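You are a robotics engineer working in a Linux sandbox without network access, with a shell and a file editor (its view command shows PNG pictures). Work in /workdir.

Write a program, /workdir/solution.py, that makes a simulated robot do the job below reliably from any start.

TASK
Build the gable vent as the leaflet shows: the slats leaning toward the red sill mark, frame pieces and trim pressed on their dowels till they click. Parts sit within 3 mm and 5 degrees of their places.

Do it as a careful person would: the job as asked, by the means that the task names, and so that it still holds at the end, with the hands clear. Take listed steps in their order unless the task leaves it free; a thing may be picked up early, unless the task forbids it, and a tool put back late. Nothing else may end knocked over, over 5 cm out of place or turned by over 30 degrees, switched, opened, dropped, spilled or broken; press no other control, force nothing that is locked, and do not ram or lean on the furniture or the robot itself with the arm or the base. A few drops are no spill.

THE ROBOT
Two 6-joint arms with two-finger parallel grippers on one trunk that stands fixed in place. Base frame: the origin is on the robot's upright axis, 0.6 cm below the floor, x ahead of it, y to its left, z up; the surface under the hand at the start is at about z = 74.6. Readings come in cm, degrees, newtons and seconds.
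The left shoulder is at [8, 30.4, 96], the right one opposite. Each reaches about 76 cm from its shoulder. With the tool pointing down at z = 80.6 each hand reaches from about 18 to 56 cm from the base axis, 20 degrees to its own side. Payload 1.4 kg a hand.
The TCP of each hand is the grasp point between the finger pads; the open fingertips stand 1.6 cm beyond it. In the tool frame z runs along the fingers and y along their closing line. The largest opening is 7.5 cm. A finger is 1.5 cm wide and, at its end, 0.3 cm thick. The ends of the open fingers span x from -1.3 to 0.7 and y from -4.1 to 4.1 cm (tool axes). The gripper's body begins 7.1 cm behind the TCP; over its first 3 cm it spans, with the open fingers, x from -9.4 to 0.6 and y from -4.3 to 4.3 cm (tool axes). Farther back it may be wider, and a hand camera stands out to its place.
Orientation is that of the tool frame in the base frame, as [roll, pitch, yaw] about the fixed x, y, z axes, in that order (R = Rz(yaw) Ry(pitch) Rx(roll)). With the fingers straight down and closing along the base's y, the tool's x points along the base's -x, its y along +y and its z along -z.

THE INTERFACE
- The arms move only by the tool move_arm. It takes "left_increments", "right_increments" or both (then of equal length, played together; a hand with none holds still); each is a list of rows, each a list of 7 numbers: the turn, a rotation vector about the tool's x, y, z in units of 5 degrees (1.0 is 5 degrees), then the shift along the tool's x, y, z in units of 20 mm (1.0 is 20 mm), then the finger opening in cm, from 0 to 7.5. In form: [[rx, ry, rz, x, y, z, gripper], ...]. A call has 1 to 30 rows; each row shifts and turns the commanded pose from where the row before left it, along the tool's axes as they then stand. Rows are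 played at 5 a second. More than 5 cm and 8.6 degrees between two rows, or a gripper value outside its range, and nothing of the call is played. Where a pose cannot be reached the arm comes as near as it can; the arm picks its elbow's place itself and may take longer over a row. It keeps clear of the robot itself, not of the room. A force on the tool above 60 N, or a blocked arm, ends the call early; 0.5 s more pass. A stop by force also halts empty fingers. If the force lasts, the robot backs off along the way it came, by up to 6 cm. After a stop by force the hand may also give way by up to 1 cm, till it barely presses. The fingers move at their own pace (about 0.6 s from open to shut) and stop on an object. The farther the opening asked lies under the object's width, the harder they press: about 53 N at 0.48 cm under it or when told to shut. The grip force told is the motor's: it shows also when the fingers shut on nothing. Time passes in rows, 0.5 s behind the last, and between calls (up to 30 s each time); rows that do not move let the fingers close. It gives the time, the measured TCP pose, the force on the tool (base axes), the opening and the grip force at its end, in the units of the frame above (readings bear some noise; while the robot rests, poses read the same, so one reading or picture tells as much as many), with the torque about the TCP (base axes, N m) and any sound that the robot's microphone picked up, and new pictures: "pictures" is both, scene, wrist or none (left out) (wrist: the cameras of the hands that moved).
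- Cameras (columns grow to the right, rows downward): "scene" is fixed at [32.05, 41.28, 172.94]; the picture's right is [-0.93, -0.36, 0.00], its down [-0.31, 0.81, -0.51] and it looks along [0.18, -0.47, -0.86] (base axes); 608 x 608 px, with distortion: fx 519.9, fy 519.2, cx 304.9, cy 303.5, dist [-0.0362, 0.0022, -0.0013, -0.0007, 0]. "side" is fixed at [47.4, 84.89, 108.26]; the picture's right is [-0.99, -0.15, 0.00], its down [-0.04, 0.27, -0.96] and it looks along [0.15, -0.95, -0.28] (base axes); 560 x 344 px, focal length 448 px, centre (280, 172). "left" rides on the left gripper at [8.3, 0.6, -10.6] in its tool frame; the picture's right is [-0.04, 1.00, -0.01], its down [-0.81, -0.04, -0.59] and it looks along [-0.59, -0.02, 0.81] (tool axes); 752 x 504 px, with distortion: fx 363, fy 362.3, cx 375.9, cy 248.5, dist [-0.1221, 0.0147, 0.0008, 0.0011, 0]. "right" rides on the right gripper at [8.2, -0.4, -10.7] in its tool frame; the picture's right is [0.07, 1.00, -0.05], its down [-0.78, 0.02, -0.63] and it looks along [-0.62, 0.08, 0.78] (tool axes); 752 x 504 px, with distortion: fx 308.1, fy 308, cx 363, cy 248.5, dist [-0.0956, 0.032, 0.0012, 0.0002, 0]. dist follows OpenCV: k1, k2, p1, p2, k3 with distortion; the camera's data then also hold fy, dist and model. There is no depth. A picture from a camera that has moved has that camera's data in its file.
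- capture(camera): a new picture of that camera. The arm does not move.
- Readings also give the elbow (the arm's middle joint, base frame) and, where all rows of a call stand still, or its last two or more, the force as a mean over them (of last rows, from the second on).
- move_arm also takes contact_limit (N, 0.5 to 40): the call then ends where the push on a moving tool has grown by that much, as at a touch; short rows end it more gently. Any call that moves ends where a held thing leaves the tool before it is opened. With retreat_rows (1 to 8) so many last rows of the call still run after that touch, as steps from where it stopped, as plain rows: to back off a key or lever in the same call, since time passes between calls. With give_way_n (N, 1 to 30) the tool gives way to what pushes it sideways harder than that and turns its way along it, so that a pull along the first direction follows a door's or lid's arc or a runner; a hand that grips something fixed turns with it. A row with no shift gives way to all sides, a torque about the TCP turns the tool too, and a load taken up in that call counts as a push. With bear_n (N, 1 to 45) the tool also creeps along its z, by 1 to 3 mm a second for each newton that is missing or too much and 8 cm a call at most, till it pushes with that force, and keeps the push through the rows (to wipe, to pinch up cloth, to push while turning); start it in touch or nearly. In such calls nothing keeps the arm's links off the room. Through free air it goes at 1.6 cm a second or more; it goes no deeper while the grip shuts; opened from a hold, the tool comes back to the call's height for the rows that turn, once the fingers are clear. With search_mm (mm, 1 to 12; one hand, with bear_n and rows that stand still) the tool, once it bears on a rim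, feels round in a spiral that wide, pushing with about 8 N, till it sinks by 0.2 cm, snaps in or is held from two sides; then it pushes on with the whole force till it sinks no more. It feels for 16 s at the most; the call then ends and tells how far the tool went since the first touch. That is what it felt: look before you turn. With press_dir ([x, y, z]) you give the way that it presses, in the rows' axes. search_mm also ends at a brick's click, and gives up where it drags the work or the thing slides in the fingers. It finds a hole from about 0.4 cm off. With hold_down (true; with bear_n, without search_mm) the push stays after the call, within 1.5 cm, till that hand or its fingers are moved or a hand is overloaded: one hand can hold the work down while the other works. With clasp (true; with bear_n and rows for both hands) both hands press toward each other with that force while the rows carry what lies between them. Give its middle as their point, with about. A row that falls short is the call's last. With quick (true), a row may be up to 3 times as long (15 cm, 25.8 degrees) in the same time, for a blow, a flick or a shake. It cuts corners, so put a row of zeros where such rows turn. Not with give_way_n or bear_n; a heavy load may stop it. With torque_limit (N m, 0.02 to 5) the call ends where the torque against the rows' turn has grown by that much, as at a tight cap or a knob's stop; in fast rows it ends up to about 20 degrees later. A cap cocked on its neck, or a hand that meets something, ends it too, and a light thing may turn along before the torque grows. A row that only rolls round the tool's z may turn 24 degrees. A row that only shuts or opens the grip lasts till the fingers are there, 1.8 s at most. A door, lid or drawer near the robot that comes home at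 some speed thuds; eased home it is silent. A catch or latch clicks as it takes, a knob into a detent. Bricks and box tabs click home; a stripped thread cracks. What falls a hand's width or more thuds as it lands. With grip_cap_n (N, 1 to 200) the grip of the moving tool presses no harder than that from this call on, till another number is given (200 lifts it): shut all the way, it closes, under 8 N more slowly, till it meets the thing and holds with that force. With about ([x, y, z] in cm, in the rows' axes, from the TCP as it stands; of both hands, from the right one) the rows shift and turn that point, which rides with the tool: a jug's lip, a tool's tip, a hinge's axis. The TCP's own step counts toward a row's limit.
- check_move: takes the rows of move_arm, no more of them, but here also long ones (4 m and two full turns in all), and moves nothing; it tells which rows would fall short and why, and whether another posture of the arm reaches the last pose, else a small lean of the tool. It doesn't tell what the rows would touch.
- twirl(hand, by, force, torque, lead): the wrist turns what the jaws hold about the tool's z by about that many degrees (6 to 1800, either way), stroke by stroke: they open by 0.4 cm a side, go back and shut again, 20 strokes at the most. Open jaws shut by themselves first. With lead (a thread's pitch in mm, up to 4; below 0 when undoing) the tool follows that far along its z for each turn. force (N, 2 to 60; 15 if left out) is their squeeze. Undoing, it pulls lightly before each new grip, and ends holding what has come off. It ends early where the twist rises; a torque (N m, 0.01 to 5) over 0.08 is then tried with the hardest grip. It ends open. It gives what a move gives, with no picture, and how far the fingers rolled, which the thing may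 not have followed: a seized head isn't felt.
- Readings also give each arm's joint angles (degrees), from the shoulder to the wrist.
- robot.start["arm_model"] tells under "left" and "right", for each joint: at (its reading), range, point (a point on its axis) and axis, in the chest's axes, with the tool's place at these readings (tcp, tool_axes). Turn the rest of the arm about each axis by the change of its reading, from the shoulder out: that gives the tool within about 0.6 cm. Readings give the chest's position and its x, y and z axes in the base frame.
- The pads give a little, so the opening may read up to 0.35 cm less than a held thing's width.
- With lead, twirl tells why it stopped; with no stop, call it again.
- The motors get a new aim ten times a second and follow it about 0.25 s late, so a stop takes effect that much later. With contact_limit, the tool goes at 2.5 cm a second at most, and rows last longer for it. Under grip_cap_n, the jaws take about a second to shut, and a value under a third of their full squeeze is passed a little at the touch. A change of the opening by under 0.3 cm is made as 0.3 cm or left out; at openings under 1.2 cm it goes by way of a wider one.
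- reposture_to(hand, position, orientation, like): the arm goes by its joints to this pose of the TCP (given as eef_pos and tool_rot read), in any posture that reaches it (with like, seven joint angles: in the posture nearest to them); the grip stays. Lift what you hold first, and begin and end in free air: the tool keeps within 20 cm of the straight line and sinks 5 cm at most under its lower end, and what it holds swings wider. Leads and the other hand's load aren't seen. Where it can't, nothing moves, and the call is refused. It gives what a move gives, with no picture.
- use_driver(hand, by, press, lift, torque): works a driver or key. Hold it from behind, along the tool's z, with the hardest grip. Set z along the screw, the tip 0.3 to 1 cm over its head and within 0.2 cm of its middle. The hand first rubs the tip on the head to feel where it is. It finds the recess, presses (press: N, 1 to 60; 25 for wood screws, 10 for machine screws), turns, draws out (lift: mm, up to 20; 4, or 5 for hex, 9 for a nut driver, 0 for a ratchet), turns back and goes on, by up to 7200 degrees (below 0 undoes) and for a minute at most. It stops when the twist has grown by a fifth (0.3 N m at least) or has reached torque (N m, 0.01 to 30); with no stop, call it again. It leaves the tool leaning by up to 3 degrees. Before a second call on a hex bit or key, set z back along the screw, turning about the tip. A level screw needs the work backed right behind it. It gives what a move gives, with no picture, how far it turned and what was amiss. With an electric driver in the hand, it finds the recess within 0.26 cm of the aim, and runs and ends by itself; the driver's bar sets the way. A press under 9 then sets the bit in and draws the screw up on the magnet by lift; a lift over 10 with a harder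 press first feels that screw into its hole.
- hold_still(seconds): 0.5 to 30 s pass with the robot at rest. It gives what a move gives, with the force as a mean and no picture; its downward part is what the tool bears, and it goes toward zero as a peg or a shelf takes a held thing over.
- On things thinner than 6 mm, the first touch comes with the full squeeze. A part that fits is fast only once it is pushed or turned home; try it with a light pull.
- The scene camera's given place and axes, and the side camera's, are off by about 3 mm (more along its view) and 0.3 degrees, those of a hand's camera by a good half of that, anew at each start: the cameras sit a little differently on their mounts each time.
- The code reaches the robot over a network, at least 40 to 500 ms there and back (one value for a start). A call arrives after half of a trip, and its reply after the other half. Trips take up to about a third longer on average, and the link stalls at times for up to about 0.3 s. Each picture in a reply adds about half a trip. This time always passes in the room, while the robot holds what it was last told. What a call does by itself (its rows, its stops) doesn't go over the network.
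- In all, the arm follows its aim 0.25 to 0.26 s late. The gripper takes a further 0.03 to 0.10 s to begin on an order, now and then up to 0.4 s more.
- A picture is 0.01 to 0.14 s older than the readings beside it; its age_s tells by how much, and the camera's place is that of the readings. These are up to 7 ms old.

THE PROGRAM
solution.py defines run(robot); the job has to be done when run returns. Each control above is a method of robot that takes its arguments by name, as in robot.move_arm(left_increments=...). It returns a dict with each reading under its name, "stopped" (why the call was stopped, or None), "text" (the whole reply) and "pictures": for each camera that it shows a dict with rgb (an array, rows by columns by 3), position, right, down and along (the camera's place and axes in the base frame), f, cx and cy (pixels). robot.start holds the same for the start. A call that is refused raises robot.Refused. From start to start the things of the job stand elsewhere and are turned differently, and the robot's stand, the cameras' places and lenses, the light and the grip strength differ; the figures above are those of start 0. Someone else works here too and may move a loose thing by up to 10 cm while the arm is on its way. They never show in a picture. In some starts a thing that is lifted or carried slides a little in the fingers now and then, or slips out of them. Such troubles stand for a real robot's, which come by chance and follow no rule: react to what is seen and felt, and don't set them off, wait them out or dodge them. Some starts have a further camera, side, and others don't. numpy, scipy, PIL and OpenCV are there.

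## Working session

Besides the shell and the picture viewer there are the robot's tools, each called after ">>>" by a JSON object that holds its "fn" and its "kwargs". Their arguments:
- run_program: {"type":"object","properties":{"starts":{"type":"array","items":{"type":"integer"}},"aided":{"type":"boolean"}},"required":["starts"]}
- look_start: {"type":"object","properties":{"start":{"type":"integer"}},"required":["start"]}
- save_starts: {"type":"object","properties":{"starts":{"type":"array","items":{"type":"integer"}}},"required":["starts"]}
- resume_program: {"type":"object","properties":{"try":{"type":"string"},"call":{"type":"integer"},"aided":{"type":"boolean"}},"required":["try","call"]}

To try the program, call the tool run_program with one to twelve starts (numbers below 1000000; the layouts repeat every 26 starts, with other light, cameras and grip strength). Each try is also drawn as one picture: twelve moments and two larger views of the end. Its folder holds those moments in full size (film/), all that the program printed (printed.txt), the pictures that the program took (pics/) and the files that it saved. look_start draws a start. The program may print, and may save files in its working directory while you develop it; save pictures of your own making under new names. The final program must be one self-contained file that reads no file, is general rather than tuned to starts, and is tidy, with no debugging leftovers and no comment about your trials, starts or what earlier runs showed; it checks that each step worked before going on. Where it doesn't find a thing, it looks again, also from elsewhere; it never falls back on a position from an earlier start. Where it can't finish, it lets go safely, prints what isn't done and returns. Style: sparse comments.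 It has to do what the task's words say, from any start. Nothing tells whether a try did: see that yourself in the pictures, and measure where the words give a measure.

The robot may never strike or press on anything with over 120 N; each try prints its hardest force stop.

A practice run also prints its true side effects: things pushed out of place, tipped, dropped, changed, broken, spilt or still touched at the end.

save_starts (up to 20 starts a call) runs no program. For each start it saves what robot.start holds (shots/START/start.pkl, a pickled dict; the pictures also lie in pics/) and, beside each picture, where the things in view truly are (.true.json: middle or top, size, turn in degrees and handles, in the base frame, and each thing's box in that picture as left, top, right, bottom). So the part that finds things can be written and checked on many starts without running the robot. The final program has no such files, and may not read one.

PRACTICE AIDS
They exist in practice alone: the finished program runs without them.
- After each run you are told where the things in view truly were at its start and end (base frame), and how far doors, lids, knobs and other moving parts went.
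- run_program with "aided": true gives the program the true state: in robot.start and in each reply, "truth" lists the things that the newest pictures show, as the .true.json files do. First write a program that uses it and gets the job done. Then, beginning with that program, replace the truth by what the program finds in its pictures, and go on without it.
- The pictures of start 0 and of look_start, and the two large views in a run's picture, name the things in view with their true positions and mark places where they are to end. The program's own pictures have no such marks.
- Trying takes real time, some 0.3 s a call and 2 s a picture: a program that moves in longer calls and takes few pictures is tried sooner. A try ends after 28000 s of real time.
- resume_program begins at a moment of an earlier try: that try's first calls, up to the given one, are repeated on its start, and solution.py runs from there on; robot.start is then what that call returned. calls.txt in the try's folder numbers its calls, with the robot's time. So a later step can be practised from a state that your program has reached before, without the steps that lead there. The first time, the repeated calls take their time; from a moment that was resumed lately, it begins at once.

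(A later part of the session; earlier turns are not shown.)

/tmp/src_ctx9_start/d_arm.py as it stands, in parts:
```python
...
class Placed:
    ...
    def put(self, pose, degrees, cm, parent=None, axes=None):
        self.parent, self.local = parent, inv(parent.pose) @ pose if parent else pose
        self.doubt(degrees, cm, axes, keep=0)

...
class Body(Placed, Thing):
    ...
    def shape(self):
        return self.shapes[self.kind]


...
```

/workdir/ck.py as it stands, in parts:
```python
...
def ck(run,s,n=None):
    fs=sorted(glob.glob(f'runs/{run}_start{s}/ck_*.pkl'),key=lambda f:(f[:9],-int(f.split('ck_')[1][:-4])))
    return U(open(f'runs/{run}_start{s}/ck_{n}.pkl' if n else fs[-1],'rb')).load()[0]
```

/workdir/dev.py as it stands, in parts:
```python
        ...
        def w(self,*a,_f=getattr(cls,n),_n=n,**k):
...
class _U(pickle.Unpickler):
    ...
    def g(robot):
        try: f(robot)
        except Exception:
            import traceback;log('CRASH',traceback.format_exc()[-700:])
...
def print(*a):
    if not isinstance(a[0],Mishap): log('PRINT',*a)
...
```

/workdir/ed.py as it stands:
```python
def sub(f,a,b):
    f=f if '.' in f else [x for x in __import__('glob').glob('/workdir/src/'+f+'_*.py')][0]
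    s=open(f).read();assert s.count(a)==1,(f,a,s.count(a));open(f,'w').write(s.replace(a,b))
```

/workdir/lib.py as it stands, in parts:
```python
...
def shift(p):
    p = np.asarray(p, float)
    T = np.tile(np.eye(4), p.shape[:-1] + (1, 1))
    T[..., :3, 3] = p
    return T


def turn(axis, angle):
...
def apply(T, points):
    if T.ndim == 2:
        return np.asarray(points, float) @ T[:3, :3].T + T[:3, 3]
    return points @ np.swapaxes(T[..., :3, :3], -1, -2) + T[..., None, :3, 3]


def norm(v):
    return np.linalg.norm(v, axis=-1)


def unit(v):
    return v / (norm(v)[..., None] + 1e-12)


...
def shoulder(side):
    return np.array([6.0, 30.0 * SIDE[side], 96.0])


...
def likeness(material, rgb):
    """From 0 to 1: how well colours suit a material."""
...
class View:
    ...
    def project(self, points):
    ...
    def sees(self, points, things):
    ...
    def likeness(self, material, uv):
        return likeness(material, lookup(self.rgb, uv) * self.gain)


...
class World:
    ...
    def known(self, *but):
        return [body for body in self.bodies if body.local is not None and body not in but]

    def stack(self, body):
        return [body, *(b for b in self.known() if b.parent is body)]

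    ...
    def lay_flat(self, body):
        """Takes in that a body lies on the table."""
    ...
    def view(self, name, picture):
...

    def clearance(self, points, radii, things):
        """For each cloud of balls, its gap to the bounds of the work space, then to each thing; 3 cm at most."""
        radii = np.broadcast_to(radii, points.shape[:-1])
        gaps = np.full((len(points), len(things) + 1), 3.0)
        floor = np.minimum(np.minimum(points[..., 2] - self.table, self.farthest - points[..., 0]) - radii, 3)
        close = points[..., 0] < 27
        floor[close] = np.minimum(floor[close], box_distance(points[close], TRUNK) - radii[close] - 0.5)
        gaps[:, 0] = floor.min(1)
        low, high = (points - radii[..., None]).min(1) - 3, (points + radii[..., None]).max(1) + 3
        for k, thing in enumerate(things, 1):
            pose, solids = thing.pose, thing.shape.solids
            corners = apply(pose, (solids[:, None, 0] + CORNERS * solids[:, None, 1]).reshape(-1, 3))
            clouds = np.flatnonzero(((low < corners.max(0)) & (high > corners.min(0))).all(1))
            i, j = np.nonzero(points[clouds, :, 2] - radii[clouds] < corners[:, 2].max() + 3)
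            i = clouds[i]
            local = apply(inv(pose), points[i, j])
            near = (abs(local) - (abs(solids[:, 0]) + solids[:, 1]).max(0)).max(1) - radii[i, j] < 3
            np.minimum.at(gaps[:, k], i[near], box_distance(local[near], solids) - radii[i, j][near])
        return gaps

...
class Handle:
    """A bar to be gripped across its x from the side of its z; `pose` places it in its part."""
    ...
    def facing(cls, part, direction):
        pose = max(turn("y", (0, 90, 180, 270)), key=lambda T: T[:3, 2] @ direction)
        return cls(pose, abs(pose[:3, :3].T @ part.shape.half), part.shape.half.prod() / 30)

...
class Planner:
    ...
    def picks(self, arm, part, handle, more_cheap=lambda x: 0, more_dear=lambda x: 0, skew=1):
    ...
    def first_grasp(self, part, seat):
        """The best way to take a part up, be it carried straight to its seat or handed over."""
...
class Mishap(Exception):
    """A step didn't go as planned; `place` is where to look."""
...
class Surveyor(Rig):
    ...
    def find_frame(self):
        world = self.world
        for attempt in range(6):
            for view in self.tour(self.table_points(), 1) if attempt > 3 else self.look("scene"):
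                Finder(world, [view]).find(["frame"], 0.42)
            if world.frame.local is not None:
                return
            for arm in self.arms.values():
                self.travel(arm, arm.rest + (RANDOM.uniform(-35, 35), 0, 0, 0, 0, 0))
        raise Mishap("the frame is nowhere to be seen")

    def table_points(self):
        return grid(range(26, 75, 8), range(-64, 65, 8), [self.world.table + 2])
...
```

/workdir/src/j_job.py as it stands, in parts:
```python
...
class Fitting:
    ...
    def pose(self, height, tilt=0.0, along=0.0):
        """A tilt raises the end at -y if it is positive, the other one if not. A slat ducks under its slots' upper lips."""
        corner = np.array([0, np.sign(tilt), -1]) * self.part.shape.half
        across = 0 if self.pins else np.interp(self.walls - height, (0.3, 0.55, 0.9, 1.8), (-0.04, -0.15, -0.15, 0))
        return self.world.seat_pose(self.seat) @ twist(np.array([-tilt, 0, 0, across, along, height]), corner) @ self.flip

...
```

```bash
cd /workdir && cat > /tmp/e.py <<'E'
from ed import sub
sub('e','''    def clearance(self, points, radii, things):''','''    def set_sill(self, views):
        """Turns the bare frame's believed pose round if the red mark shows at its other end."""
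        frame, others = self.frame, self.known(self.frame)
        here, there = (sum(view.likeness("red", view.project(mark)) @ view.sees(mark, others) for view in views)
                       for mark in apply(frame.pose @ turn("z", (0, 180)), frame.shape.patches[1][1] * frame.shape.half))
        if there > here + 3 and len(self.stack(frame)) == 1:
            frame.put(frame.pose @ turn("z", 180), 1, 0.15)
            self.lay_flat(frame)

    def clearance(self, points, radii, things):''')
sub('i','''            raise Mishap("the frame is nowhere to be seen")
        if world.edge is None:''','''            raise Mishap("the frame is nowhere to be seen")
        world.set_sill(views)
        if world.edge is None:''')
E
python3 - < /tmp/e.py && python3 build.py dev.py hook.py && sed -n 1,60p src/d_arm.py && cat rp.py && time python3 sv.py runs/033_start54 runs/033_start77
```

```text
# ---------------------------------------------------------------- what is believed


class Belief:
    """One Gaussian over all that is uncertain. Each owner keeps its own mean and takes corrections to it."""

    def __init__(self, size=180):
        self.cov, self.owners, self.spare = np.zeros((size, size)), [], np.eye(size)

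    def enrol(self, root, correct):
        rows, self.spare = self.spare[:len(root)], self.spare[len(root):]
        self.owners.append((rows, correct))
        self.renew(rows, root)
        return rows

    def renew(self, rows, root, keep=0.0):
        fade = 1 + (keep - 1) * rows.sum(0)
        self.cov = self.cov * np.outer(fade, fade) + rows.T @ root @ root.T @ rows

    def root(self, J):
        values, vectors = np.linalg.eigh(J @ self.cov @ J.T)
        return vectors * np.sqrt(np.maximum(values, 0))

    def surprise(self, H, z):
        return np.sqrt(z @ np.linalg.solve(H @ self.cov @ H.T + np.eye(len(z)), z))

    def learn(self, measures):
        """Each measure is a function that gives a Jacobian and a residual, both scaled to unit noise."""
        total = np.zeros(len(self.cov))
        for _ in range(2):
            H, z = map(np.concatenate, zip(*(measure() for measure in measures)))
            gain = np.linalg.solve(H @ self.cov @ H.T + np.eye(len(z)), H @ self.cov).T
            step = gain @ (z + H @ total) - total
            total += step
            for rows, correct in self.owners:
                correct(rows @ step)
        self.cov = self.cov - gain @ H @ self.cov
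        self.cov = (self.cov + self.cov.T) / 2


class Placed:
    """Something whose pose is believed. It rides on its parent, if it has one."""

    def __init__(self, belief):
        self.belief, self.parent, self.local = belief, None, None
        self.rows = belief.enrol(np.zeros((6, 6)), self.correct)

    def correct(self, step):
        if self.local is not None:
            self.local = self.local @ twist(step)

    @property
    def pose(self):
        return self.parent.pose @ self.local if self.parent else self.local

    def jacobian(self, pivot):
        own = carry(self.pose, pivot) @ self.rows
        return own + self.parent.jacobian(pivot) if self.parent else own

    def put(self, pose, degrees, cm, parent=None, axes=None):
# replays the survey of a recorded run with the current code
from dv import *
import lib,tr,json,sys,resource,time
from PIL import Image
class Replay:
    class Refused(Exception): pass
    def __init__(s,d):
        s.d=d;s.R=list(rec(d));s.i=0;s.pics=sorted(glob.glob(d+'/pics/*.png'),key=lambda f:int(f.split('/')[-1].split('_')[0]))
        s.start=pickle.load(open(d+'/start.pkl','rb')) if glob.glob(d+'/start.pkl') else pickle.load(open(f"shots/{d.split('start')[-1]}/start.pkl",'rb'))
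        s.pics=[p for p in s.pics if not p.split('/')[-1].startswith('000')]
    def nxt(s,n): return next(j for j in range(s.i,len(s.R)) if s.R[j][1]==n)
    def move_arm(s,**k): return s.R[s.nxt('hold_still')][3]
    def hold_still(s,**k): s.i=s.nxt('hold_still')+1;return s.R[s.i-1][3]
    def capture(s,camera):
        f=s.pics.pop(0);assert camera in f,(camera,f)
        p=json.load(open(f[:-4]+'.json'));p['rgb']=np.array(Image.open(f).convert('RGB'));return {'pictures':{camera:p}}
def mb(): return resource.getrusage(0).ru_maxrss//1024,round(time.process_time())
if __name__=='__main__':
    job=lib.Job(Replay(sys.argv[1]));print(mb());job.survey();print(mb())
    T,sz=from_truth(tr.truth(int(sys.argv[1].split('start')[-1])));w=job.world
    off=w.frame.middle-[x for x in T if x.kind=='frame'][0].middle
    print([b.middle-off for b in w.boards],[t['centre'] for t in tr.truth(int(sys.argv[1].split('start')[-1])) if 'board' in t['name']])
    g,way=job.planner.frame_move(job.steps);print(mb(),way[-1,:3,3],heading(way[-1,:2,0]),w.edge)
    job.planner.first_grasp(w.parts[0],job.seats[0]);print(mb())multiprocessing.pool.RemoteTraceback: 
"""
Traceback (most recent call last):
  File "/workdir/sv.py", line 7, in one
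    job=lib.Job(Replay(d));w=job.world;fl=[]
                ~~~~~~^^^
  File "/workdir/rp.py", line 9, in __init__
    s.start=pickle.load(open(d+'/start.pkl','rb')) if glob.glob(d+'/start.pkl') else pickle.load(open(f"shots/{d.split('start')[-1]}/start.pkl",'rb'))
                                                                                                 ~~~~^^^^^^^^^^^^^^^^^^^^^^^^^^^^^^^^^^^^^^^^^^^^^^^^
FileNotFoundError: [Errno 2] No such file or directory: 'shots/54/start.pkl'
"""

The above exception was the direct cause of the following exception:

Traceback (most recent call last):
  File "/workdir/sv.py", line 27, in <module>
    for r in p.imap(one,sys.argv[1:]): print(r,flush=True)
             ~~~~~~^^^^^^^^^^^^^^^^^^
FileNotFoundError: [Errno 2] No such file or directory: 'shots/54/start.pkl'

real	0m1.136s
user	0m0.787s
sys	0m0.184s
```

```bash
cd /workdir && sed -n 245,310p src/g_plan.py; grep -n -B6 -A25 "draw" runs/033_start79/log.txt | cut -c1-220 | head -90
```

```text
        y, cost = search(cheap, dear, (0, 26, -16, world.table + 8, -45, -45, -100),
                         (len(first) - 1e-6, 52, 16, world.table + 28, 45, 45, 25), count=8000, share=150, fixed=1)
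        (k,), (pose,) = unpack(y[:1])[:2]
        return first[k], pose, Grasp(taker, handle, x[second[k]], cost[0])

    def pressing(self, point, newtons, stroke=0 * Z):
        """The arm and the pose of its shut fingers that bear on a point, or stroke from it, with the least twist in the wrist."""
        world, options = self.world, []
        steps, lean = np.linspace(0 * Z, stroke, 1 + int(norm(stroke) / 1.5)), 50 if stroke.any() else 33

        def unpack(x):
            tools = turn("x", x[:, 0]) @ turn("y", x[:, 1]) @ turn("z", x[:, 2]) @ DOWN
            tips = apply(tools, FINGERTIPS)
            weights = np.exp((tips[..., 2].min(1, keepdims=True) - tips[..., 2]) / 0.03)
            return shift(point - np.einsum("nk,nkj->nj", weights / weights.sum(1, keepdims=True), tips)) @ tools

        for arm in world.arms.values():
            def cheap(x):
                q = arm.solve_roughly(unpack(x))
                give = arm.give(q + arm.errors[0], -newtons * Z, apply(inv(arm.base), point))
                return (strain(q) + strain(arm.solve_roughly(shift(stroke + 3 * Z) @ unpack(x))) + abs(q[:, 5]) / 200
                        + 8 * np.log1p(((give / (25, 25, 25, 4, 4, 4)) ** 2).sum(1)))

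            def dear(x):
                return sum(crowding(world.hand_clearance(shift(s + 0.5 * Z) @ unpack(x), 0, world.known())) for s in steps)

            x, costs = search(cheap, dear, (-lean, -lean, -180), (lean, lean, 180), count=9000, share=100, rounds=4)
            options.append((costs[0], arm, unpack(x[:1])[0]))
        return min(options, key=lambda o: o[0])

    def stroking(self, part):
        """Where to put a fingertip on a part that can't be grasped, and how to draw it nearer or out into the open."""
        world, top, options = self.world, Handle.facing(part, part.pose[2, :3]), []
        home = min(((shoulder(side) - part.middle) * (1, 1, 0) for side in SIDE), key=norm)
        for end in (-1, 1):
            place = apply(top.pose, top.half * (0, end, 1) - (0, 1.5 * end, 0.1))
            point, outward = apply(part.pose, place), end * part.pose[:3, 1] * (1, 1, 0)
            for stroke, cost in ((4.5 * unit(home), 3 * (54 - norm(home))), (6 * outward, 0)):
                hull = apply(part.pose, part.shape.hull) + stroke
                cost += 8 * (world.clearance(hull[None], -0.3, world.known(part)) < 0).sum() + RANDOM.uniform(0, 8)
                pressing = self.pressing(point, 4, stroke)[0]
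                if pressing < NO and world.inland(part.middle + stroke) > 4:
                    options.append((cost + pressing, place, stroke))
        return min(options, key=lambda o: o[0], default=(NO, None, None))[1:]

    def resting_place(self, arm):
        """A pose of the hand in which it can let go of its part, just above the table."""
        world, part = self.world, arm.held
        grip, things = inv(part.local), world.known(part)

        def unpack(x):
            poses = turn("z", x[:, 3]) @ turn("y", 90 * x[:, 0].astype(int))
            poses[:, :3, 3] = np.c_[x[:, 1], x[:, 2] * SIDE[arm.side], world.table + 0.5 + abs(poses[:, 2, :3]) @ part.shape.half]
            return poses

        def cheap(x):
            reach = sum(strain(arm.solve_roughly(shift(up * Z) @ unpack(x) @ grip)) for up in (0, 8))
            return reach + shortage(world.inland(unpack(x)[:, :3, 3]), 7, 20) + norm(x[:, 1:3] - (42, 30)) / 10

        def dear(x):
            return (crowding(world.clearance(apply(unpack(x), part.shape.hull), 0, things))
                    + crowding(world.hand_clearance(unpack(x) @ grip, arm.width + 1.5, things)))

        return unpack(search(cheap, dear, (0, 25, 8, -180), (3.99, 60, 58, 180), 12000, fixed=1)[0][:1])[0] @ grip

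598-744   see r fr67/29 
599-744   see r bo75/111 fr67/35 
600-744 bring_frame 
601-744 FRAME 42,-3,-16
602-744 fill >sill trim
603-744  fetch >sill trim
604:744   draw short trim@[ 68 -38  75]
605-747    see r bo51/190 SH65/61 [-0.   -0.08  0.01 -0.   -0.   -0.  ]
606-749    settle 0.06/0.12 in 1
607-751   MISHAP no grasp on a short trim
608-751 survey 
609-754  see s fr51/60 bo19/146 sh10/46 
610-758  see l bo43/135 fr79/40 sh40/55 
611-761  see l fr51/67 bo52/183 
612-766  see r bo71/158 sh17/91 
613-769  see r fr76/20 bo62/123 sh16/99 
614-770  take_stock 
615-770   see s fr51/59 bo65/143 
616-770   see l fr78/41 bo56/132 
617-770   see l fr53/65 bo55/184 
618-770   see r bo72/157 
619-770   see r fr75/20 bo64/123 
620-770   found short trim@[ 63 -38  75] 0.75 [0.15 0.03 0.99]
621-770   see s fr50/58 bo66/140 
622-770   see l bo57/131 fr79/40 
623-770   see l fr52/65 bo56/181 
624-770   see r bo74/151 
625-770   see r bo62/114 sh68/106 fr76/20 
626-770 bring_frame 
627-770 FRAME 42,-3,-16
628-770 fill >sill trim
629-770  fetch >sill trim
```

>>> {"fn": "save_starts", "kwargs": {"starts": [54,77,60,79]}}

```text
shots/54: start.pkl, pics/000_scene.true.json, pics/000_right.true.json, pics/000_left.true.json, pics/000_side.true.json
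shots/77: start.pkl, pics/000_scene.true.json, pics/000_right.true.json, pics/000_left.true.json, pics/000_side.true.json
shots/60: start.pkl, pics/000_scene.true.json, pics/000_right.true.json, pics/000_left.true.json, pics/000_side.true.json
shots/79: start.pkl, pics/000_scene.true.json, pics/000_right.true.json, pics/000_left.true.json, pics/000_side.true.json
```

```bash
cd /workdir && ./ov 033 79 2 1 747r 769r 754s 744s; ls runs/033_start79/ov | tail -60 | tr '\n' ' '
```

```text
656l.jpg 656r.jpg 661l.jpg 661r.jpg 665r.jpg 673l.jpg 673r.jpg 677r.jpg 677s.jpg 685r.jpg 685s.jpg 691l.jpg 691r.jpg 697l.jpg 697r.jpg 704l.jpg 704r.jpg 709l.jpg 709r.jpg 714l.jpg 725l.jpg 725r.jpg 728s.jpg 732l.jpg 735l.jpg 740r.jpg 743r.jpg 744l.jpg 744r.jpg 744s.jpg 747r.jpg 754s.jpg 758l.jpg 761l.jpg 766r.jpg 769r.jpg 770l.jpg 770r.jpg 770s.jpg 775r.jpg 775s.jpg 785r.jpg 785s.jpg 789r.jpg 789s.jpg 793l.jpg 793r.jpg 806l.jpg 806s.jpg 811l.jpg 811r.jpg 815l.jpg 815r.jpg 822l.jpg 822r.jpg 827l.jpg 827r.jpg 831r.jpg 843l.jpg 843r.jpg 
```

View /workdir/v/m.png

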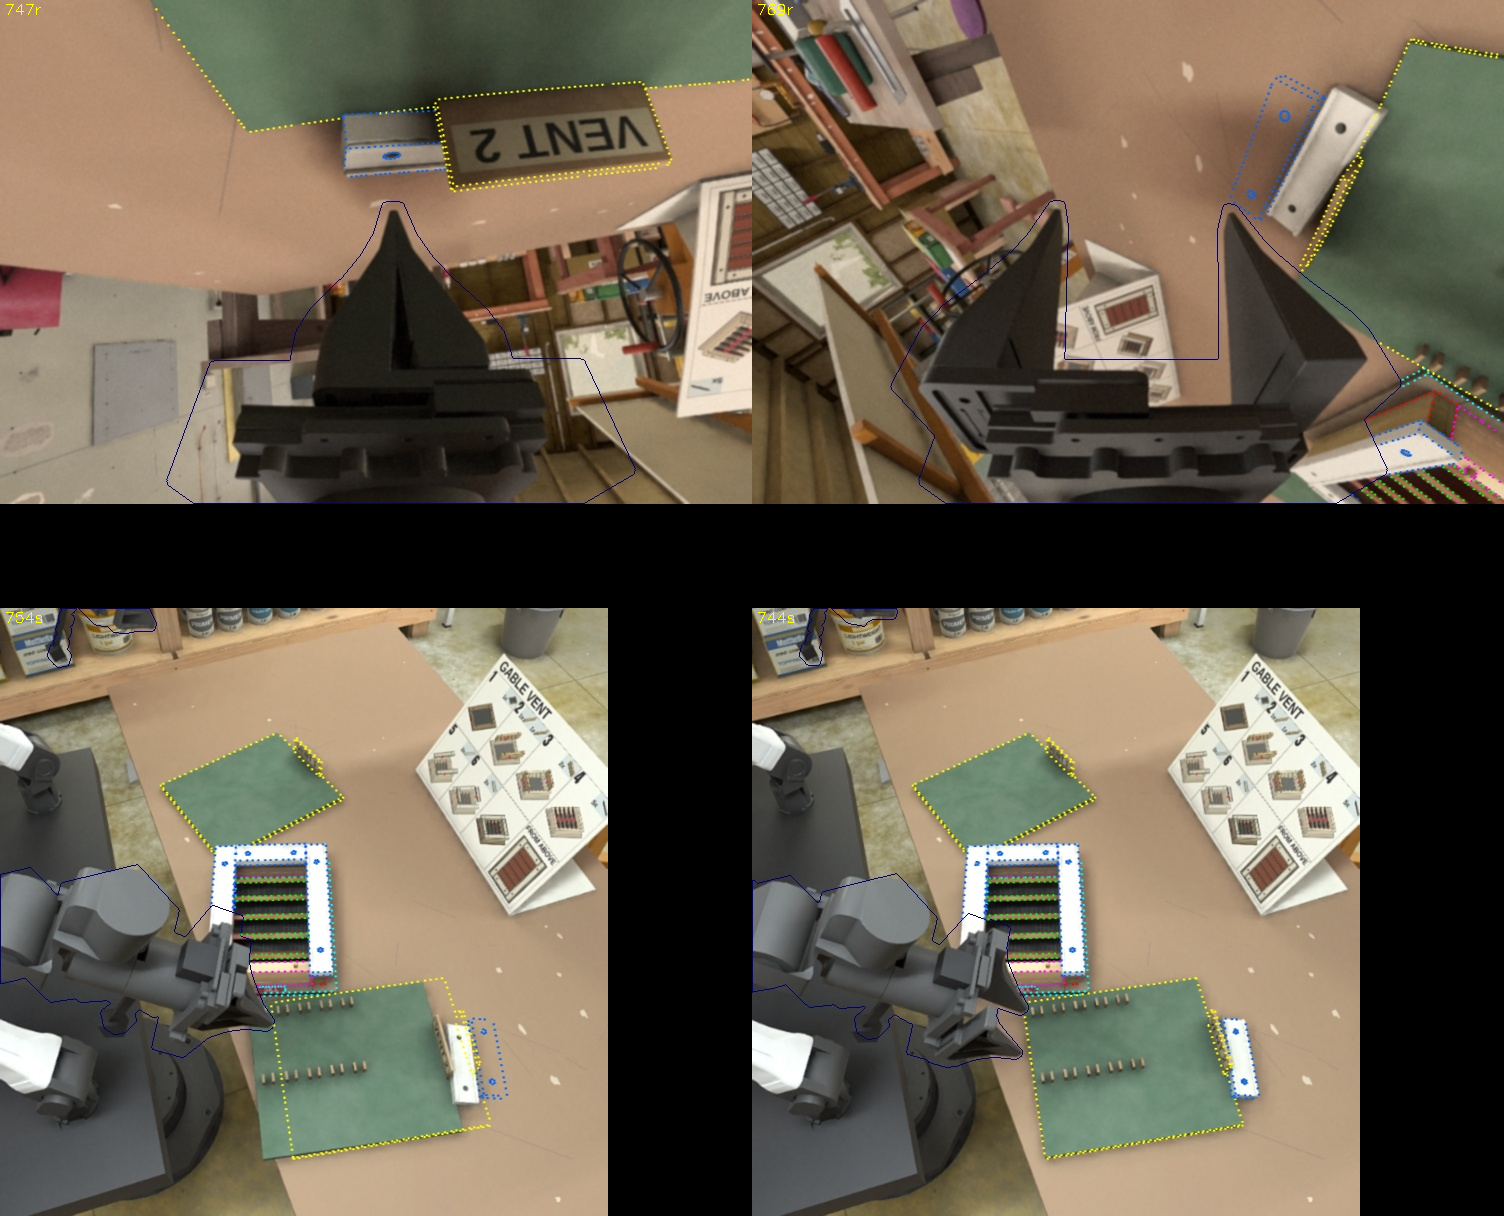

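```bash
cd /workdir && time python3 sv.py runs/033_start54 runs/033_start77; cat ck.py; ls runs/033_start79/ck*; sed -n 60,75p src/d_arm.py; grep -n "class Body" -A22 src/d_arm.py; sed -n 1,245p src/g_plan.py
```

```text
033_start54 fr46 bo62 bo53 le78<1.50,+0.4> ri74 ra83 ra77 sl82 sl82 sl82 sl80 sl79 lo81 lo80 sh85 sh70
033_start77 fr45 bo52 bo48 le77 ri75 ra85 ra77<1.50,+0.4> sl85 sl85 sl86 sl85 sl82 lo84 lo74 sh77 sh81
from dv import *
import lib,sys
class U(pickle.Unpickler):
    def persistent_load(s,n): return getattr(lib,n)
def ck(run,s,n=None):
    fs=sorted(glob.glob(f'runs/{run}_start{s}/ck_*.pkl'),key=lambda f:(f[:9],-int(f.split('ck_')[1][:-4])))
    return U(open(f'runs/{run}_start{s}/ck_{n}.pkl' if n else fs[-1],'rb')).load()[0]
runs/033_start79/ck_133.pkl
runs/033_start79/ck_209.pkl
runs/033_start79/ck_266.pkl
runs/033_start79/ck_346.pkl
runs/033_start79/ck_386.pkl
runs/033_start79/ck_40.pkl
runs/033_start79/ck_429.pkl
runs/033_start79/ck_470.pkl
runs/033_start79/ck_512.pkl
runs/033_start79/ck_551.pkl
runs/033_start79/ck_604.pkl
runs/033_start79/ck_673.pkl
runs/033_start79/ck_725.pkl
    def put(self, pose, degrees, cm, parent=None, axes=None):
        self.parent, self.local = parent, inv(parent.pose) @ pose if parent else pose
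        self.doubt(degrees, cm, axes, keep=0)

    def forget(self):
        self.parent = self.local = None

    def doubt(self, degrees, cm, axes=None, keep=1):
        relative = np.eye(4) if axes is None else inv(self.pose) @ axes
        self.belief.renew(self.rows, carry(relative, np.zeros(3)) @ spread(degrees, cm), keep)


class Body(Placed, Thing):
    def __init__(self, belief, kind, shapes):
        super().__init__(belief)
        self.kind, self.shapes, self.fixed, self.right_way_up = kind, shapes, False, 0.0
72:class Body(Placed, Thing):
73-    def __init__(self, belief, kind, shapes):
74-        super().__init__(belief)
75-        self.kind, self.shapes, self.fixed, self.right_way_up = kind, shapes, False, 0.0
76-
77-    @property
78-    def shape(self):
79-        return self.shapes[self.kind]
80-
81-
82-# ---------------------------------------------------------------- one arm
83-
84-# A finger's sections: tool z, tool x of its back edge, thickness.
85-FINGER = np.array([(1.6, -0.5, 0.3), (-0.6, -2.6, 0.7), (-1.8, -3.8, 1.1), (-3.2, -5.2, 1.8), (-4.5, -7.0, 2.6),
86-                   (-5.3, -9.4, 2.9), (-7.1, -9.4, 2.9)])
87-FINGER_FRONT, TIP, WIDEST = 0.68, 1.6, 7.5
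88-FINGERTIPS = grid((FINGER[0, 1], FINGER_FRONT), (-FINGER[0, 2], FINGER[0, 2]), [TIP])
89-PALM = grid((-9.4, FINGER_FRONT), (-5, 5), (-9.2, -6.4))
90-# Balls round the gripper's motor, the camera and its boom: tool x, y, z and radius.
91-HAND_BALLS = np.array([(-4.4, 0, -11, 3.6), (-4.4, 0, -14, 3.6), (-4.4, 0, -17, 4.0), (8.8, 0, -11.6, 1.5),
92-                       (6.5, 0, -11.6, 0.9), (4.5, 0, -11.6, 0.9), (2.5, 0, -11.6, 0.9), (0.5, 0, -11.6, 0.9)])
93-LIMBS = [(1, grid([0], [0], (20, 26.4))), (2, grid((2, 7, 12, 17, 21, 24.5), [0], [6])),
94-         (3, np.array([(0, 0, -5), (5, 0, -7.4)]))]
# ---------------------------------------------------------------- planning

NO = 40.0  # a cost from here on means that it can't be done
RANDOM = np.random.default_rng(0)
# A grasp's figures: which way round, place along the part, tilt, depth, gap beside the part, skew in yaw and in roll.
WAY, ALONG, TILT, DEPTH, GAP, YAW, ROLL = range(7)
FINGER_BALLS = [(0, 1.1, 0.65), (0, 0, 0.7), (-1.3, 0, 0.7), (-0.2, -1.5, 0.9), (-1.5, -1.5, 0.9), (-2.8, -1.5, 0.9),
                (-0.6, -3.3, 1.3), (-2.4, -3.3, 1.3), (-4.2, -3.3, 1.3), (-1.1, -5.5, 1.8), (-4.3, -5.5, 1.8),
                (-7.5, -5.5, 1.8)]
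ROUGH_HAND = np.array([(x, k * (r - 0.45), z, r, k) for x, z, r in FINGER_BALLS for k in (-1, 1)]
                      + [(x, y, -7.8, 2.3, 0) for x, y in grid((-7.8, -4.4, -1), (-3.4, 0, 3.4))]
                      + [(*ball, 0) for ball in HAND_BALLS])
ROUGH_RADII = np.r_[ROUGH_HAND[:, 3], np.full(sum(len(c) for _, c in LIMBS), LIMB_RADIUS)]
SHY_RADII = ROUGH_RADII + 1.3 * (ROUGH_RADII == LIMB_RADIUS)  # the robot keeps its arms farther apart than they are thick
SLIPPED = shift(0.3 * Z) @ turn("y", 6)  # how a grip may give while its part is worked in
LENS, GAZE = np.array([8.3, 0, -10.6]), np.array([-0.6, 0, 0.8])


def search(cheap, dear, low, high, count=3000, share=250, rounds=3, first=None, fixed=0):
    """Random search in a box. `dear` is only added for the samples that `cheap` ranks best. Best come first."""
    low, high = np.array(low, float), np.array(high, float)
    x = RANDOM.uniform(low, high, (count, len(low)))
    x = first(x) if first else x
    found, costs = x[:0], np.zeros(0)
    for k in range(rounds + 1):
        cost = in_batches(cheap, x, 500)
        best = np.argsort(cost + RANDOM.uniform(0, 6 if k == 0 else 20, len(x)))[:share]
        found, costs = np.vstack([found, x[best]]), np.r_[costs, cost[best] + dear(x[best])]
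        order = np.argsort(costs)
        found, costs = found[order], costs[order]
        x = np.repeat(found[:20], share // 12, 0)
        steps = RANDOM.normal(size=x.shape) * (high - low) * 0.12 / 2 ** k * (RANDOM.random(x.shape) < 0.6)
        x[:, fixed:] = np.clip(x + steps, low, high)[:, fixed:]
    return found, costs


def shortage(value, least, weight):
    """A cost that grows as a margin shrinks, and forbids what is under the least."""
    return np.where(value > least, weight / np.maximum(value, least), NO + weight / least + 2 * (least - value) / weight)


def strain(q):
    return shortage(slack(q), 2, 8) + (q[..., 4] / 70) ** 4


def crowding(gaps, weight=0.3):
    return (shortage(gaps, 0.06, weight) - weight / 3).sum(-1)


def grazing(tools):
    """The cost of a hand camera that looks level rather than down."""
    level = 1 + tools[..., 2, :3] @ GAZE
    return 2 * level + 5 * level ** 4


def rough_hand(tools, width):
    return apply(tools, ROUGH_HAND[:, :3] + np.multiply.outer(width, ROUGH_HAND[:, 4:] * Y) / 2)


def rough_arm(arm, q, width):
    return np.concatenate([rough_hand(arm.base @ forward(arm.side, q + arm.errors[0]), width), arm.limbs(q)], -2)


def ball_gap(a, b):
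    square = (a * a).sum(-1)[..., None] + (b * b).sum(-1)[..., None, :] - 2 * a @ np.swapaxes(b, -1, -2)
    return (np.sqrt(np.maximum(square, 0)) - SHY_RADII[:a.shape[-2], None] - SHY_RADII[:b.shape[-2]]).min((-1, -2))


class Handle:
    """A bar to be gripped across its x from the side of its z; `pose` places it in its part."""

    def __init__(self, pose, half, weight=1.0):
        self.pose, self.half, self.weight = pose, half, weight

    @classmethod
    def facing(cls, part, direction):
        pose = max(turn("y", (0, 90, 180, 270)), key=lambda T: T[:3, 2] @ direction)
        return cls(pose, abs(pose[:3, :3].T @ part.shape.half), part.shape.half.prod() / 30)

    def bounds(self, skew):
        high = np.array([1, self.half[1] - 1.2, 68, min(2 * self.half[2] - 0.1, 3.4), 1.3, 42 * skew, 30 * skew])
        low = -high
        low[[DEPTH, GAP]] = 0.35, 0.3
        return low, high

    def tools(self, x, skew=1):
        return (self.pose @ shift(x[:, [ALONG]] * Y + (self.half[2] - x[:, [DEPTH]]) * Z) @ turn("z", skew * x[:, YAW])
                @ turn("y", skew * x[:, ROLL]) @ turn("x", x[:, TILT]) @ turn("z", np.where(x[:, WAY] > 0, 90, -90))
                @ DOWN @ shift(-TIP * Z))

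    def opening(self, x):
        yaw, roll = np.radians(abs(x[:, [YAW, ROLL]])).T
        return 2 * (self.half[0] / np.cos(yaw) + (0.8 + x[:, DEPTH]) * np.tan(yaw) + x[:, DEPTH] * np.sin(roll) + x[:, GAP])

    def closing_way(self, x):
        """Points that the pads pass as they close, in tool axes."""
        across = np.linspace(self.half[0] + 0.15, self.opening(x) / 2, 7).T
        return (np.hstack([across, -across])[..., None, None] * Y + PAD).reshape(len(x), -1, 3)

    def insecurity(self, x):
        bite = x[:, DEPTH] - self.half[0] * np.radians(abs(x[:, ROLL]))
        skew = abs(x[:, YAW]) * self.half[1] / 60 + abs(x[:, ROLL]) / 5 * max(self.half[0], 1)
        from_lens = box_distance(apply(inv(self.pose) @ self.tools(x), LENS[None])[:, 0], np.array([[0 * Z, self.half]]))
        from_end = self.half[1] - abs(x[:, ALONG]) - self.half[0] * np.tan(np.radians(abs(x[:, YAW])))
        return (shortage(bite, 0.3, 1.5) * (1 + self.weight * (x[:, ALONG] / 4) ** 2) + (x[:, TILT] / 60) ** 2
                + skew * (1 + 25 * ramp(from_end, 1.6, 0) ** 2)
                + (0.45 / x[:, GAP]) ** 2 + (5 / np.maximum(from_lens - 1.5, 0.5)) ** 2 + NO * (self.opening(x) > WIDEST))


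def mostly_straight(x):
    x[:, [YAW, ROLL]] *= RANDOM.random((len(x), 2)) < 0.45
    return x


def varied(x, costs, count):
    """The best grasp of each sort."""
    sorts = np.c_[x[:, WAY] > 0, np.rint(x[:, ALONG] / 1.2), np.rint(x[:, TILT] / 18)]
    index = np.sort(np.unique(sorts, axis=0, return_index=True)[1])
    return index[costs[index] < NO][:count]


class Grasp:
    def __init__(self, arm, handle, x, cost):
        self.arm, self.cost, self.width, self.up = arm, cost, 2 * handle.half[0], handle.pose[:3, 2]
        self.tool, self.squared = handle.tools(x[None])[0], handle.tools(x[None], 0)[0]
        self.opening, self.depth = min(handle.opening(x[None])[0], WIDEST), x[DEPTH] / np.cos(np.radians(x[TILT]))


class Planner:
    def __init__(self, world):
        self.world, self.failed_grasps = world, []

    def picks(self, arm, part, handle, more_cheap=lambda x: 0, more_dear=lambda x: 0, skew=1):
        world, pose, others = self.world, part.pose, self.world.known(part)
        if part.kind == "slat" and abs(pose[2, 2]) > 0.9:  # a skew grip would wedge it in its rack
            skew = 0

        def cheap(x):
            tools = pose @ handle.tools(x)
            reach = np.maximum(*(strain(arm.solve_roughly(tools @ shift(-back * Z))) for back in (0, 5)))
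            known_bad = sum(8 * np.exp(-norm(between(tool, tools) / (25, 25, 25, 4, 4, 4))) for tool in self.failed_grasps)
            return handle.insecurity(x) + reach + grazing(tools) / 2 + known_bad + more_cheap(x)

        def dear(x):
            tools, unrolled = pose @ handle.tools(x), pose @ handle.tools(x * (np.arange(7) != ROLL))
            squared = apply(shift(0.4 * Z) @ unrolled @ inv(handle.tools(x, 0)), part.shape.hull)
            swept = ramp(world.clearance(squared, 0, others)[:, 1:], -0.1, -0.5).sum(1)
            pads = handle.closing_way(x)
            caught = np.c_[world.clearance(apply(tools, pads), 0, others)[:, 1:],
                           box_distance(apply(handle.tools(x, 0), pads), part.shape.solids)].min(1)
            return (crowding(world.hand_clearance(tools, handle.opening(x), [part, *others])) + more_dear(x)
                    + crowding(world.hand_clearance(tools @ shift(-6 * Z), WIDEST, []))
                    + 5 * skew * swept + 16 * ramp(caught, 0.1, -0.1))

        return search(cheap, dear, *handle.bounds(skew), count=6000, first=mostly_straight)

    def seatings(self, arm, part, seat, grips):
        """For grips in the part's axes: the cost of reaching the seat the better way round, and which way that is."""
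        poses = self.world.seat_pose(seat) @ part.shape.flips[:2]
        tools = poses[:, None] @ grips
        up, threaded = poses[0, :3, 2], part.kind in ("rail", "short trim")
        steps = (-1.5 * up, (2 * part.shape.half[2] + 2) * up + (0.4 + threaded) * X)
        cost = np.maximum(*(strain(arm.solve_roughly(shift(step) @ tools)) for step in steps))
        pad = apply(grips, [[0, 0, 0.6]])[:, 0]
        tilt = np.degrees(np.arccos(np.clip(-grips[:, 2, 2], -1, 1)))
        awkward = (tilt / 35) ** 2 + (pad[:, 1] / part.shape.half[1] * 4) ** 2 + NO * (abs(grips[:, 0, 1]) < 0.98)
        return cost.min(0) + awkward + grazing(grips), cost.argmin(0)

    def room_at_seat(self, part, seat, grips, flips):
        """The cost of the hand's room at the seat, and how far above it a slat is better let go."""
        heights, left_to_press = (np.arange(0, 3.1, 0.6), 0) if part.kind == "slat" else (np.zeros(1), 0.3)
        tools = [self.world.seat_pose(seat) @ shift(up * Z) @ part.shape.flips[flips] @ grips for up in heights + left_to_press]
        width, things = 2 * part.shape.half[0] + 0.7, self.world.known(part)
        cost = np.array([crowding(self.world.hand_clearance(t, width, things)) for t in tools]) + heights[:, None]
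        return cost.min(0), heights[cost.argmin(0)]

    def seating(self, arm, seat):
        """For the part as it is held: the cost of seating it, its way round, and the height at which to let go."""
        part, grips = arm.held, inv(arm.held.local)[None]
        reach, flips = self.seatings(arm, part, seat, grips)
        room, heights = self.room_at_seat(part, seat, grips, flips)
        return reach[0] + 1.4 * room[0], part.shape.flips[flips[0]], heights[0]

    def seating_cost(self, arm, part, seat, handle):
        def cheap(x):
            return self.seatings(arm, part, seat, handle.tools(x, 0))[0]

        def dear(x):
            grips = handle.tools(x, 0) @ SLIPPED
            return self.room_at_seat(part, seat, grips, self.seatings(arm, part, seat, grips)[1])[0]
        return cheap, dear

    def first_grasp(self, part, seat):
        """The best way to take a part up, be it carried straight to its seat or handed over."""
        handle, options = Handle.facing(part, part.pose[2, :3]), []
        arms = [a for a in self.world.arms.values() if norm((part.middle - shoulder(a.side))[:2]) < 66 + part.shape.half[1]]
        for arm in arms if handle.pose[2, 2] > 0.9 else ():
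            x, costs = self.picks(arm, part, handle, *self.seating_cost(arm, part, seat, handle))
            options.append(Grasp(arm, handle, x[0], costs[0]))
        for arm in arms if min([o.cost for o in options], default=NO) > 13 else ():
            x, costs = self.picks(arm, part, handle)
            index = varied(x, costs, 50)
            if len(index):
                k, _, taking = self.handover(arm, part, seat, handle.tools(x[index], 0), 2 * handle.half[0], costs[index])
                options.append(Grasp(arm, handle, x[index[k]], min(taking.cost + 2, costs[index[k]] / 4 + 0.7 * NO)))
        return min(options, key=lambda o: o.cost, default=None)

    def handover(self, giver, part, seat, grips, width, grip_costs):
        """Which of the giver's grips, the part's pose between the hands, and the other hand's grasp."""
        world, taker, handle = self.world, self.world.other(giver), Handle.facing(part, Z)
        reach, room = self.seating_cost(taker, part, seat, handle)
        low, high = handle.bounds(0)
        low[GAP] = high[GAP] = 1.0
        x, costs = search(lambda x: handle.insecurity(x) + np.minimum(reach(x), 15), room, low, high, share=500, rounds=0)
        index = varied(x, np.minimum(costs, NO - 1), 70)
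        x, costs, takes = x[index], costs[index], handle.tools(x[index])
        hands = rough_hand(takes, handle.opening(x))
        pairs = np.array([shortage(ball_gap(hand, hands), 0.9, 4) for hand in rough_hand(grips, width)])
        pairs += np.add.outer(grip_costs, costs)
        first, second = np.unravel_index(np.argsort(pairs, axis=None)[:120], pairs.shape)
        wrists = [apply(T, [[-4.4, 0, -22]])[:, 0] for T in (grips[first], takes[second])]
        left = unit(wrists[0] - wrists[1]) * SIDE[giver.side]
        ahead = unit(np.cross(left, wrists[0] + wrists[1]))
        level = shift(0 * left)
        level[:, :3, :3] = np.stack([ahead, left, np.cross(ahead, left)], 1)

        def unpack(y):
            k = y[:, 0].astype(int)
            poses = shift(y[:, 1:4]) @ turn("z", y[:, 4]) @ turn("x", y[:, 5]) @ turn("y", y[:, 6]) @ level[k]
            return k, poses, giver.solve_roughly(poses @ grips[first[k]]), taker.solve_roughly(poses @ takes[second[k]])

        def cheap(y):
            k, poses, giving, taking = unpack(y)
            backed = [arm.solve_roughly(poses @ grip @ shift(-6 * Z))
                      for arm, grip in ((giver, grips[first[k]]), (taker, takes[second[k]]))]
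            return (pairs[first[k], second[k]] + sum(map(strain, (giving, taking, *backed))) + (y[:, 3] - world.table) / 10
                    + 4 * ramp(world.inland(y[:, 1:4]), 14, 2))

        def dear(y):
            _, poses, giving, taking = unpack(y)
            arms, things = [rough_arm(giver, giving, width), rough_arm(taker, taking, 5)], world.known(part)
            gaps = [world.clearance(balls, ROUGH_RADII + 1.5, things) for balls in arms]
            gaps.append(world.clearance(apply(poses, part.shape.hull), 1.5, things))
            return sum(crowding(g.min(1, keepdims=True), 1) for g in gaps) + shortage(ball_gap(*arms), 0.8, 1)

real	1m41.084s
user	2m56.190s
sys	0m0.786s
```

```bash
cd /workdir && cat > /tmp/a.py <<'E'
from ck import *
job=ck('033',79,725);w=job.world;P=job.planner
part=[p for p in w.parts if not p.fixed][0];seat=job.seats[-1];p0=part.pose.copy();b=min(w.boards,key=lambda b:norm(b.middle-part.middle));b0=b.pose.copy()
print(p0,b0, w.table)
home=unit((lib.shoulder('right')-part.middle)*(1,1,0))
for d in (0,1,2,2.5,3,3.5,4.5):
    part.local=shift(d*home)@p0;b.local=shift(d*home)@b0
    arm=w.arms['right'];h=lib.Handle.facing(part,part.pose[2,:3])
    x,c=P.picks(arm,part,h);g=P.first_grasp(part,seat)
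    print(d,c[0].round(1),x[0].round(1),g and round(g.cost,1))
b.local=b0
for d in (2,4,6):
  for k in (-1,1):
    part.local=shift(k*d*p0[:3,1]*(1,1,0))@p0
    x,c=P.picks(arm,part,h);print(k*d,c[0].round(1),x[0].round(1))
E
python3 - < /tmp/a.py; sed -n 629,660p runs/033_start79/log.txt | cut -c1-200
```

```text
[[ -0.94  -0.3    0.15  67.89]
 [  0.3   -0.95  -0.02 -38.29]
 [  0.15   0.03   0.99  75.02]
 [  0.     0.     0.     1.  ]] [[ -0.14   0.99  -0.    50.59]
 [ -0.99  -0.14  -0.   -33.21]
 [ -0.     0.     1.    74.21]
 [  0.     0.     0.     1.  ]] 73.83161524323032
0 51.1 [ -0.3   4.4 -60.6   0.6   0.5 -32.9   0. ] 70.2
1 33.0 [ -1.    4.3 -60.6   0.7   0.5 -27.6   1.8] 71.1
2 54.7 [  0.4   4.3 -40.    0.6   1.1 -19.2   0. ] 67.8
2.5 19.0 [  0.6   4.4 -42.6   0.9   0.5 -23.1   7. ] 35.2
3 27.9 [  0.9   4.4 -37.6   0.6   0.8 -24.3   5.6] 31.7
3.5 23.2 [  0.2   4.2 -34.4   1.    0.7 -22.2   5.6] 33.0
4.5 15.8 [ -0.1   4.3 -53.3   0.9   0.6 -24.5   2. ] 26.2
-2 71.3 [ -0.4  -2.7 -52.9   0.6   1.1 -42.    1.2]
2 55.3 [  0.9   3.6 -35.2   1.    0.8 -22.8   2.3]
-4 74.2 [  0.3   4.3 -38.5   1.1   1.1 -15.8   3.7]
4 55.8 [  0.7   3.5 -33.3   1.    0.7 -24.6   2.7]
-6 18.5 [ -0.9  -2.1 -55.6   0.7   0.3 -33.9   5.7]
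6 54.2 [ -0.3   0.6 -52.6   0.6   1.2 -42.    0.3]
770  fetch >sill trim
770   close_on short trim@[ 63 -38  75] G(r c27.5 [  1.    4.3 -37.8   0.9   0.8 -17.9   6.5])
771    adrift 1 [ 0.08 -1.74  3.65 -1.58 -0.03 -0.01] [-29.  73. -49. -28.  34. -97.]
775    see r bo56/152 SH63/128 
775    see s fr58/81 SH82/36 [-0.16 -0.46  0.18 -0.01 -0.   -0.02]
777    settle 0.04/0.13 in 1
780    settle 0.27/0.15 in 2
781   lift R G(r c27.5 [  1.    4.3 -37.8   0.9   0.8 -17.9   6.5])
782  get_ready R >sill trim
785   see r bo75/182 fr65/31 SH81/91 
785   see s fr59/81 SH63/30 [-1.78  0.43  4.69  0.47 -0.68  0.33]
785   seating 78.5 rel 0.0
789   see r ra50/116 sl67/114 sl62/112 fr39/93 ri33/39 bo41/96 SH64/90 
789   see s bo67/149 fr39/72 SH69/21 [ 0.16 -0.33 -0.18 -0.04  0.02  0.01]
789   close_on short trim@[44 -4 87] G(l c12.2 [ 1.  -0.5 29.5  1.   1.   0.   0. ])
793    see l sl43/69 fr71/15 SH67/95 
793    see r ra53/117 sl68/114 sl63/112 fr37/89 ri35/39 bo39/96 SH64/90 [-0.52 -5.73 -0.04  0.    0.01 -0.02]
797    settle 0.10/0.13 in 3
799    settle 0.05/0.15 in 1
806   see l sl43/84 SH68/86 
806   see s bo67/142 fr44/42 SH71/25 [ 0.27 -0.57 -0.14  0.    0.01 -0.07]
806   seating 4.3 rel 0.0
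806  mount L >sill trim
811   see l lo85/135 ri33/55 fr33/37 bo62/134 SH79/86 
811   see r fr57/83 SH58/87 [-0.15 -0.18  0.04  0.   -0.05  0.02]
811   offs [0.01 0.35 4.27] [-0.04  0.35  4.34]
812   settle 0.11/0.12 in 0
815   see l lo80/129 ri42/52 fr28/22 bo66/142 SH82/86 
815   see r fr55/82 SH71/86 [-0.06  0.05  0.01 -0.   -0.02  0.  ]
816   settle 0.08/0.1 in 1
818   felt [-0.15  0.06  0.1 ] [-0.19  0.06  0.06]
822   see l lo79/133 ri35/48 fr35/17 bo70/111 SH85/53 
```

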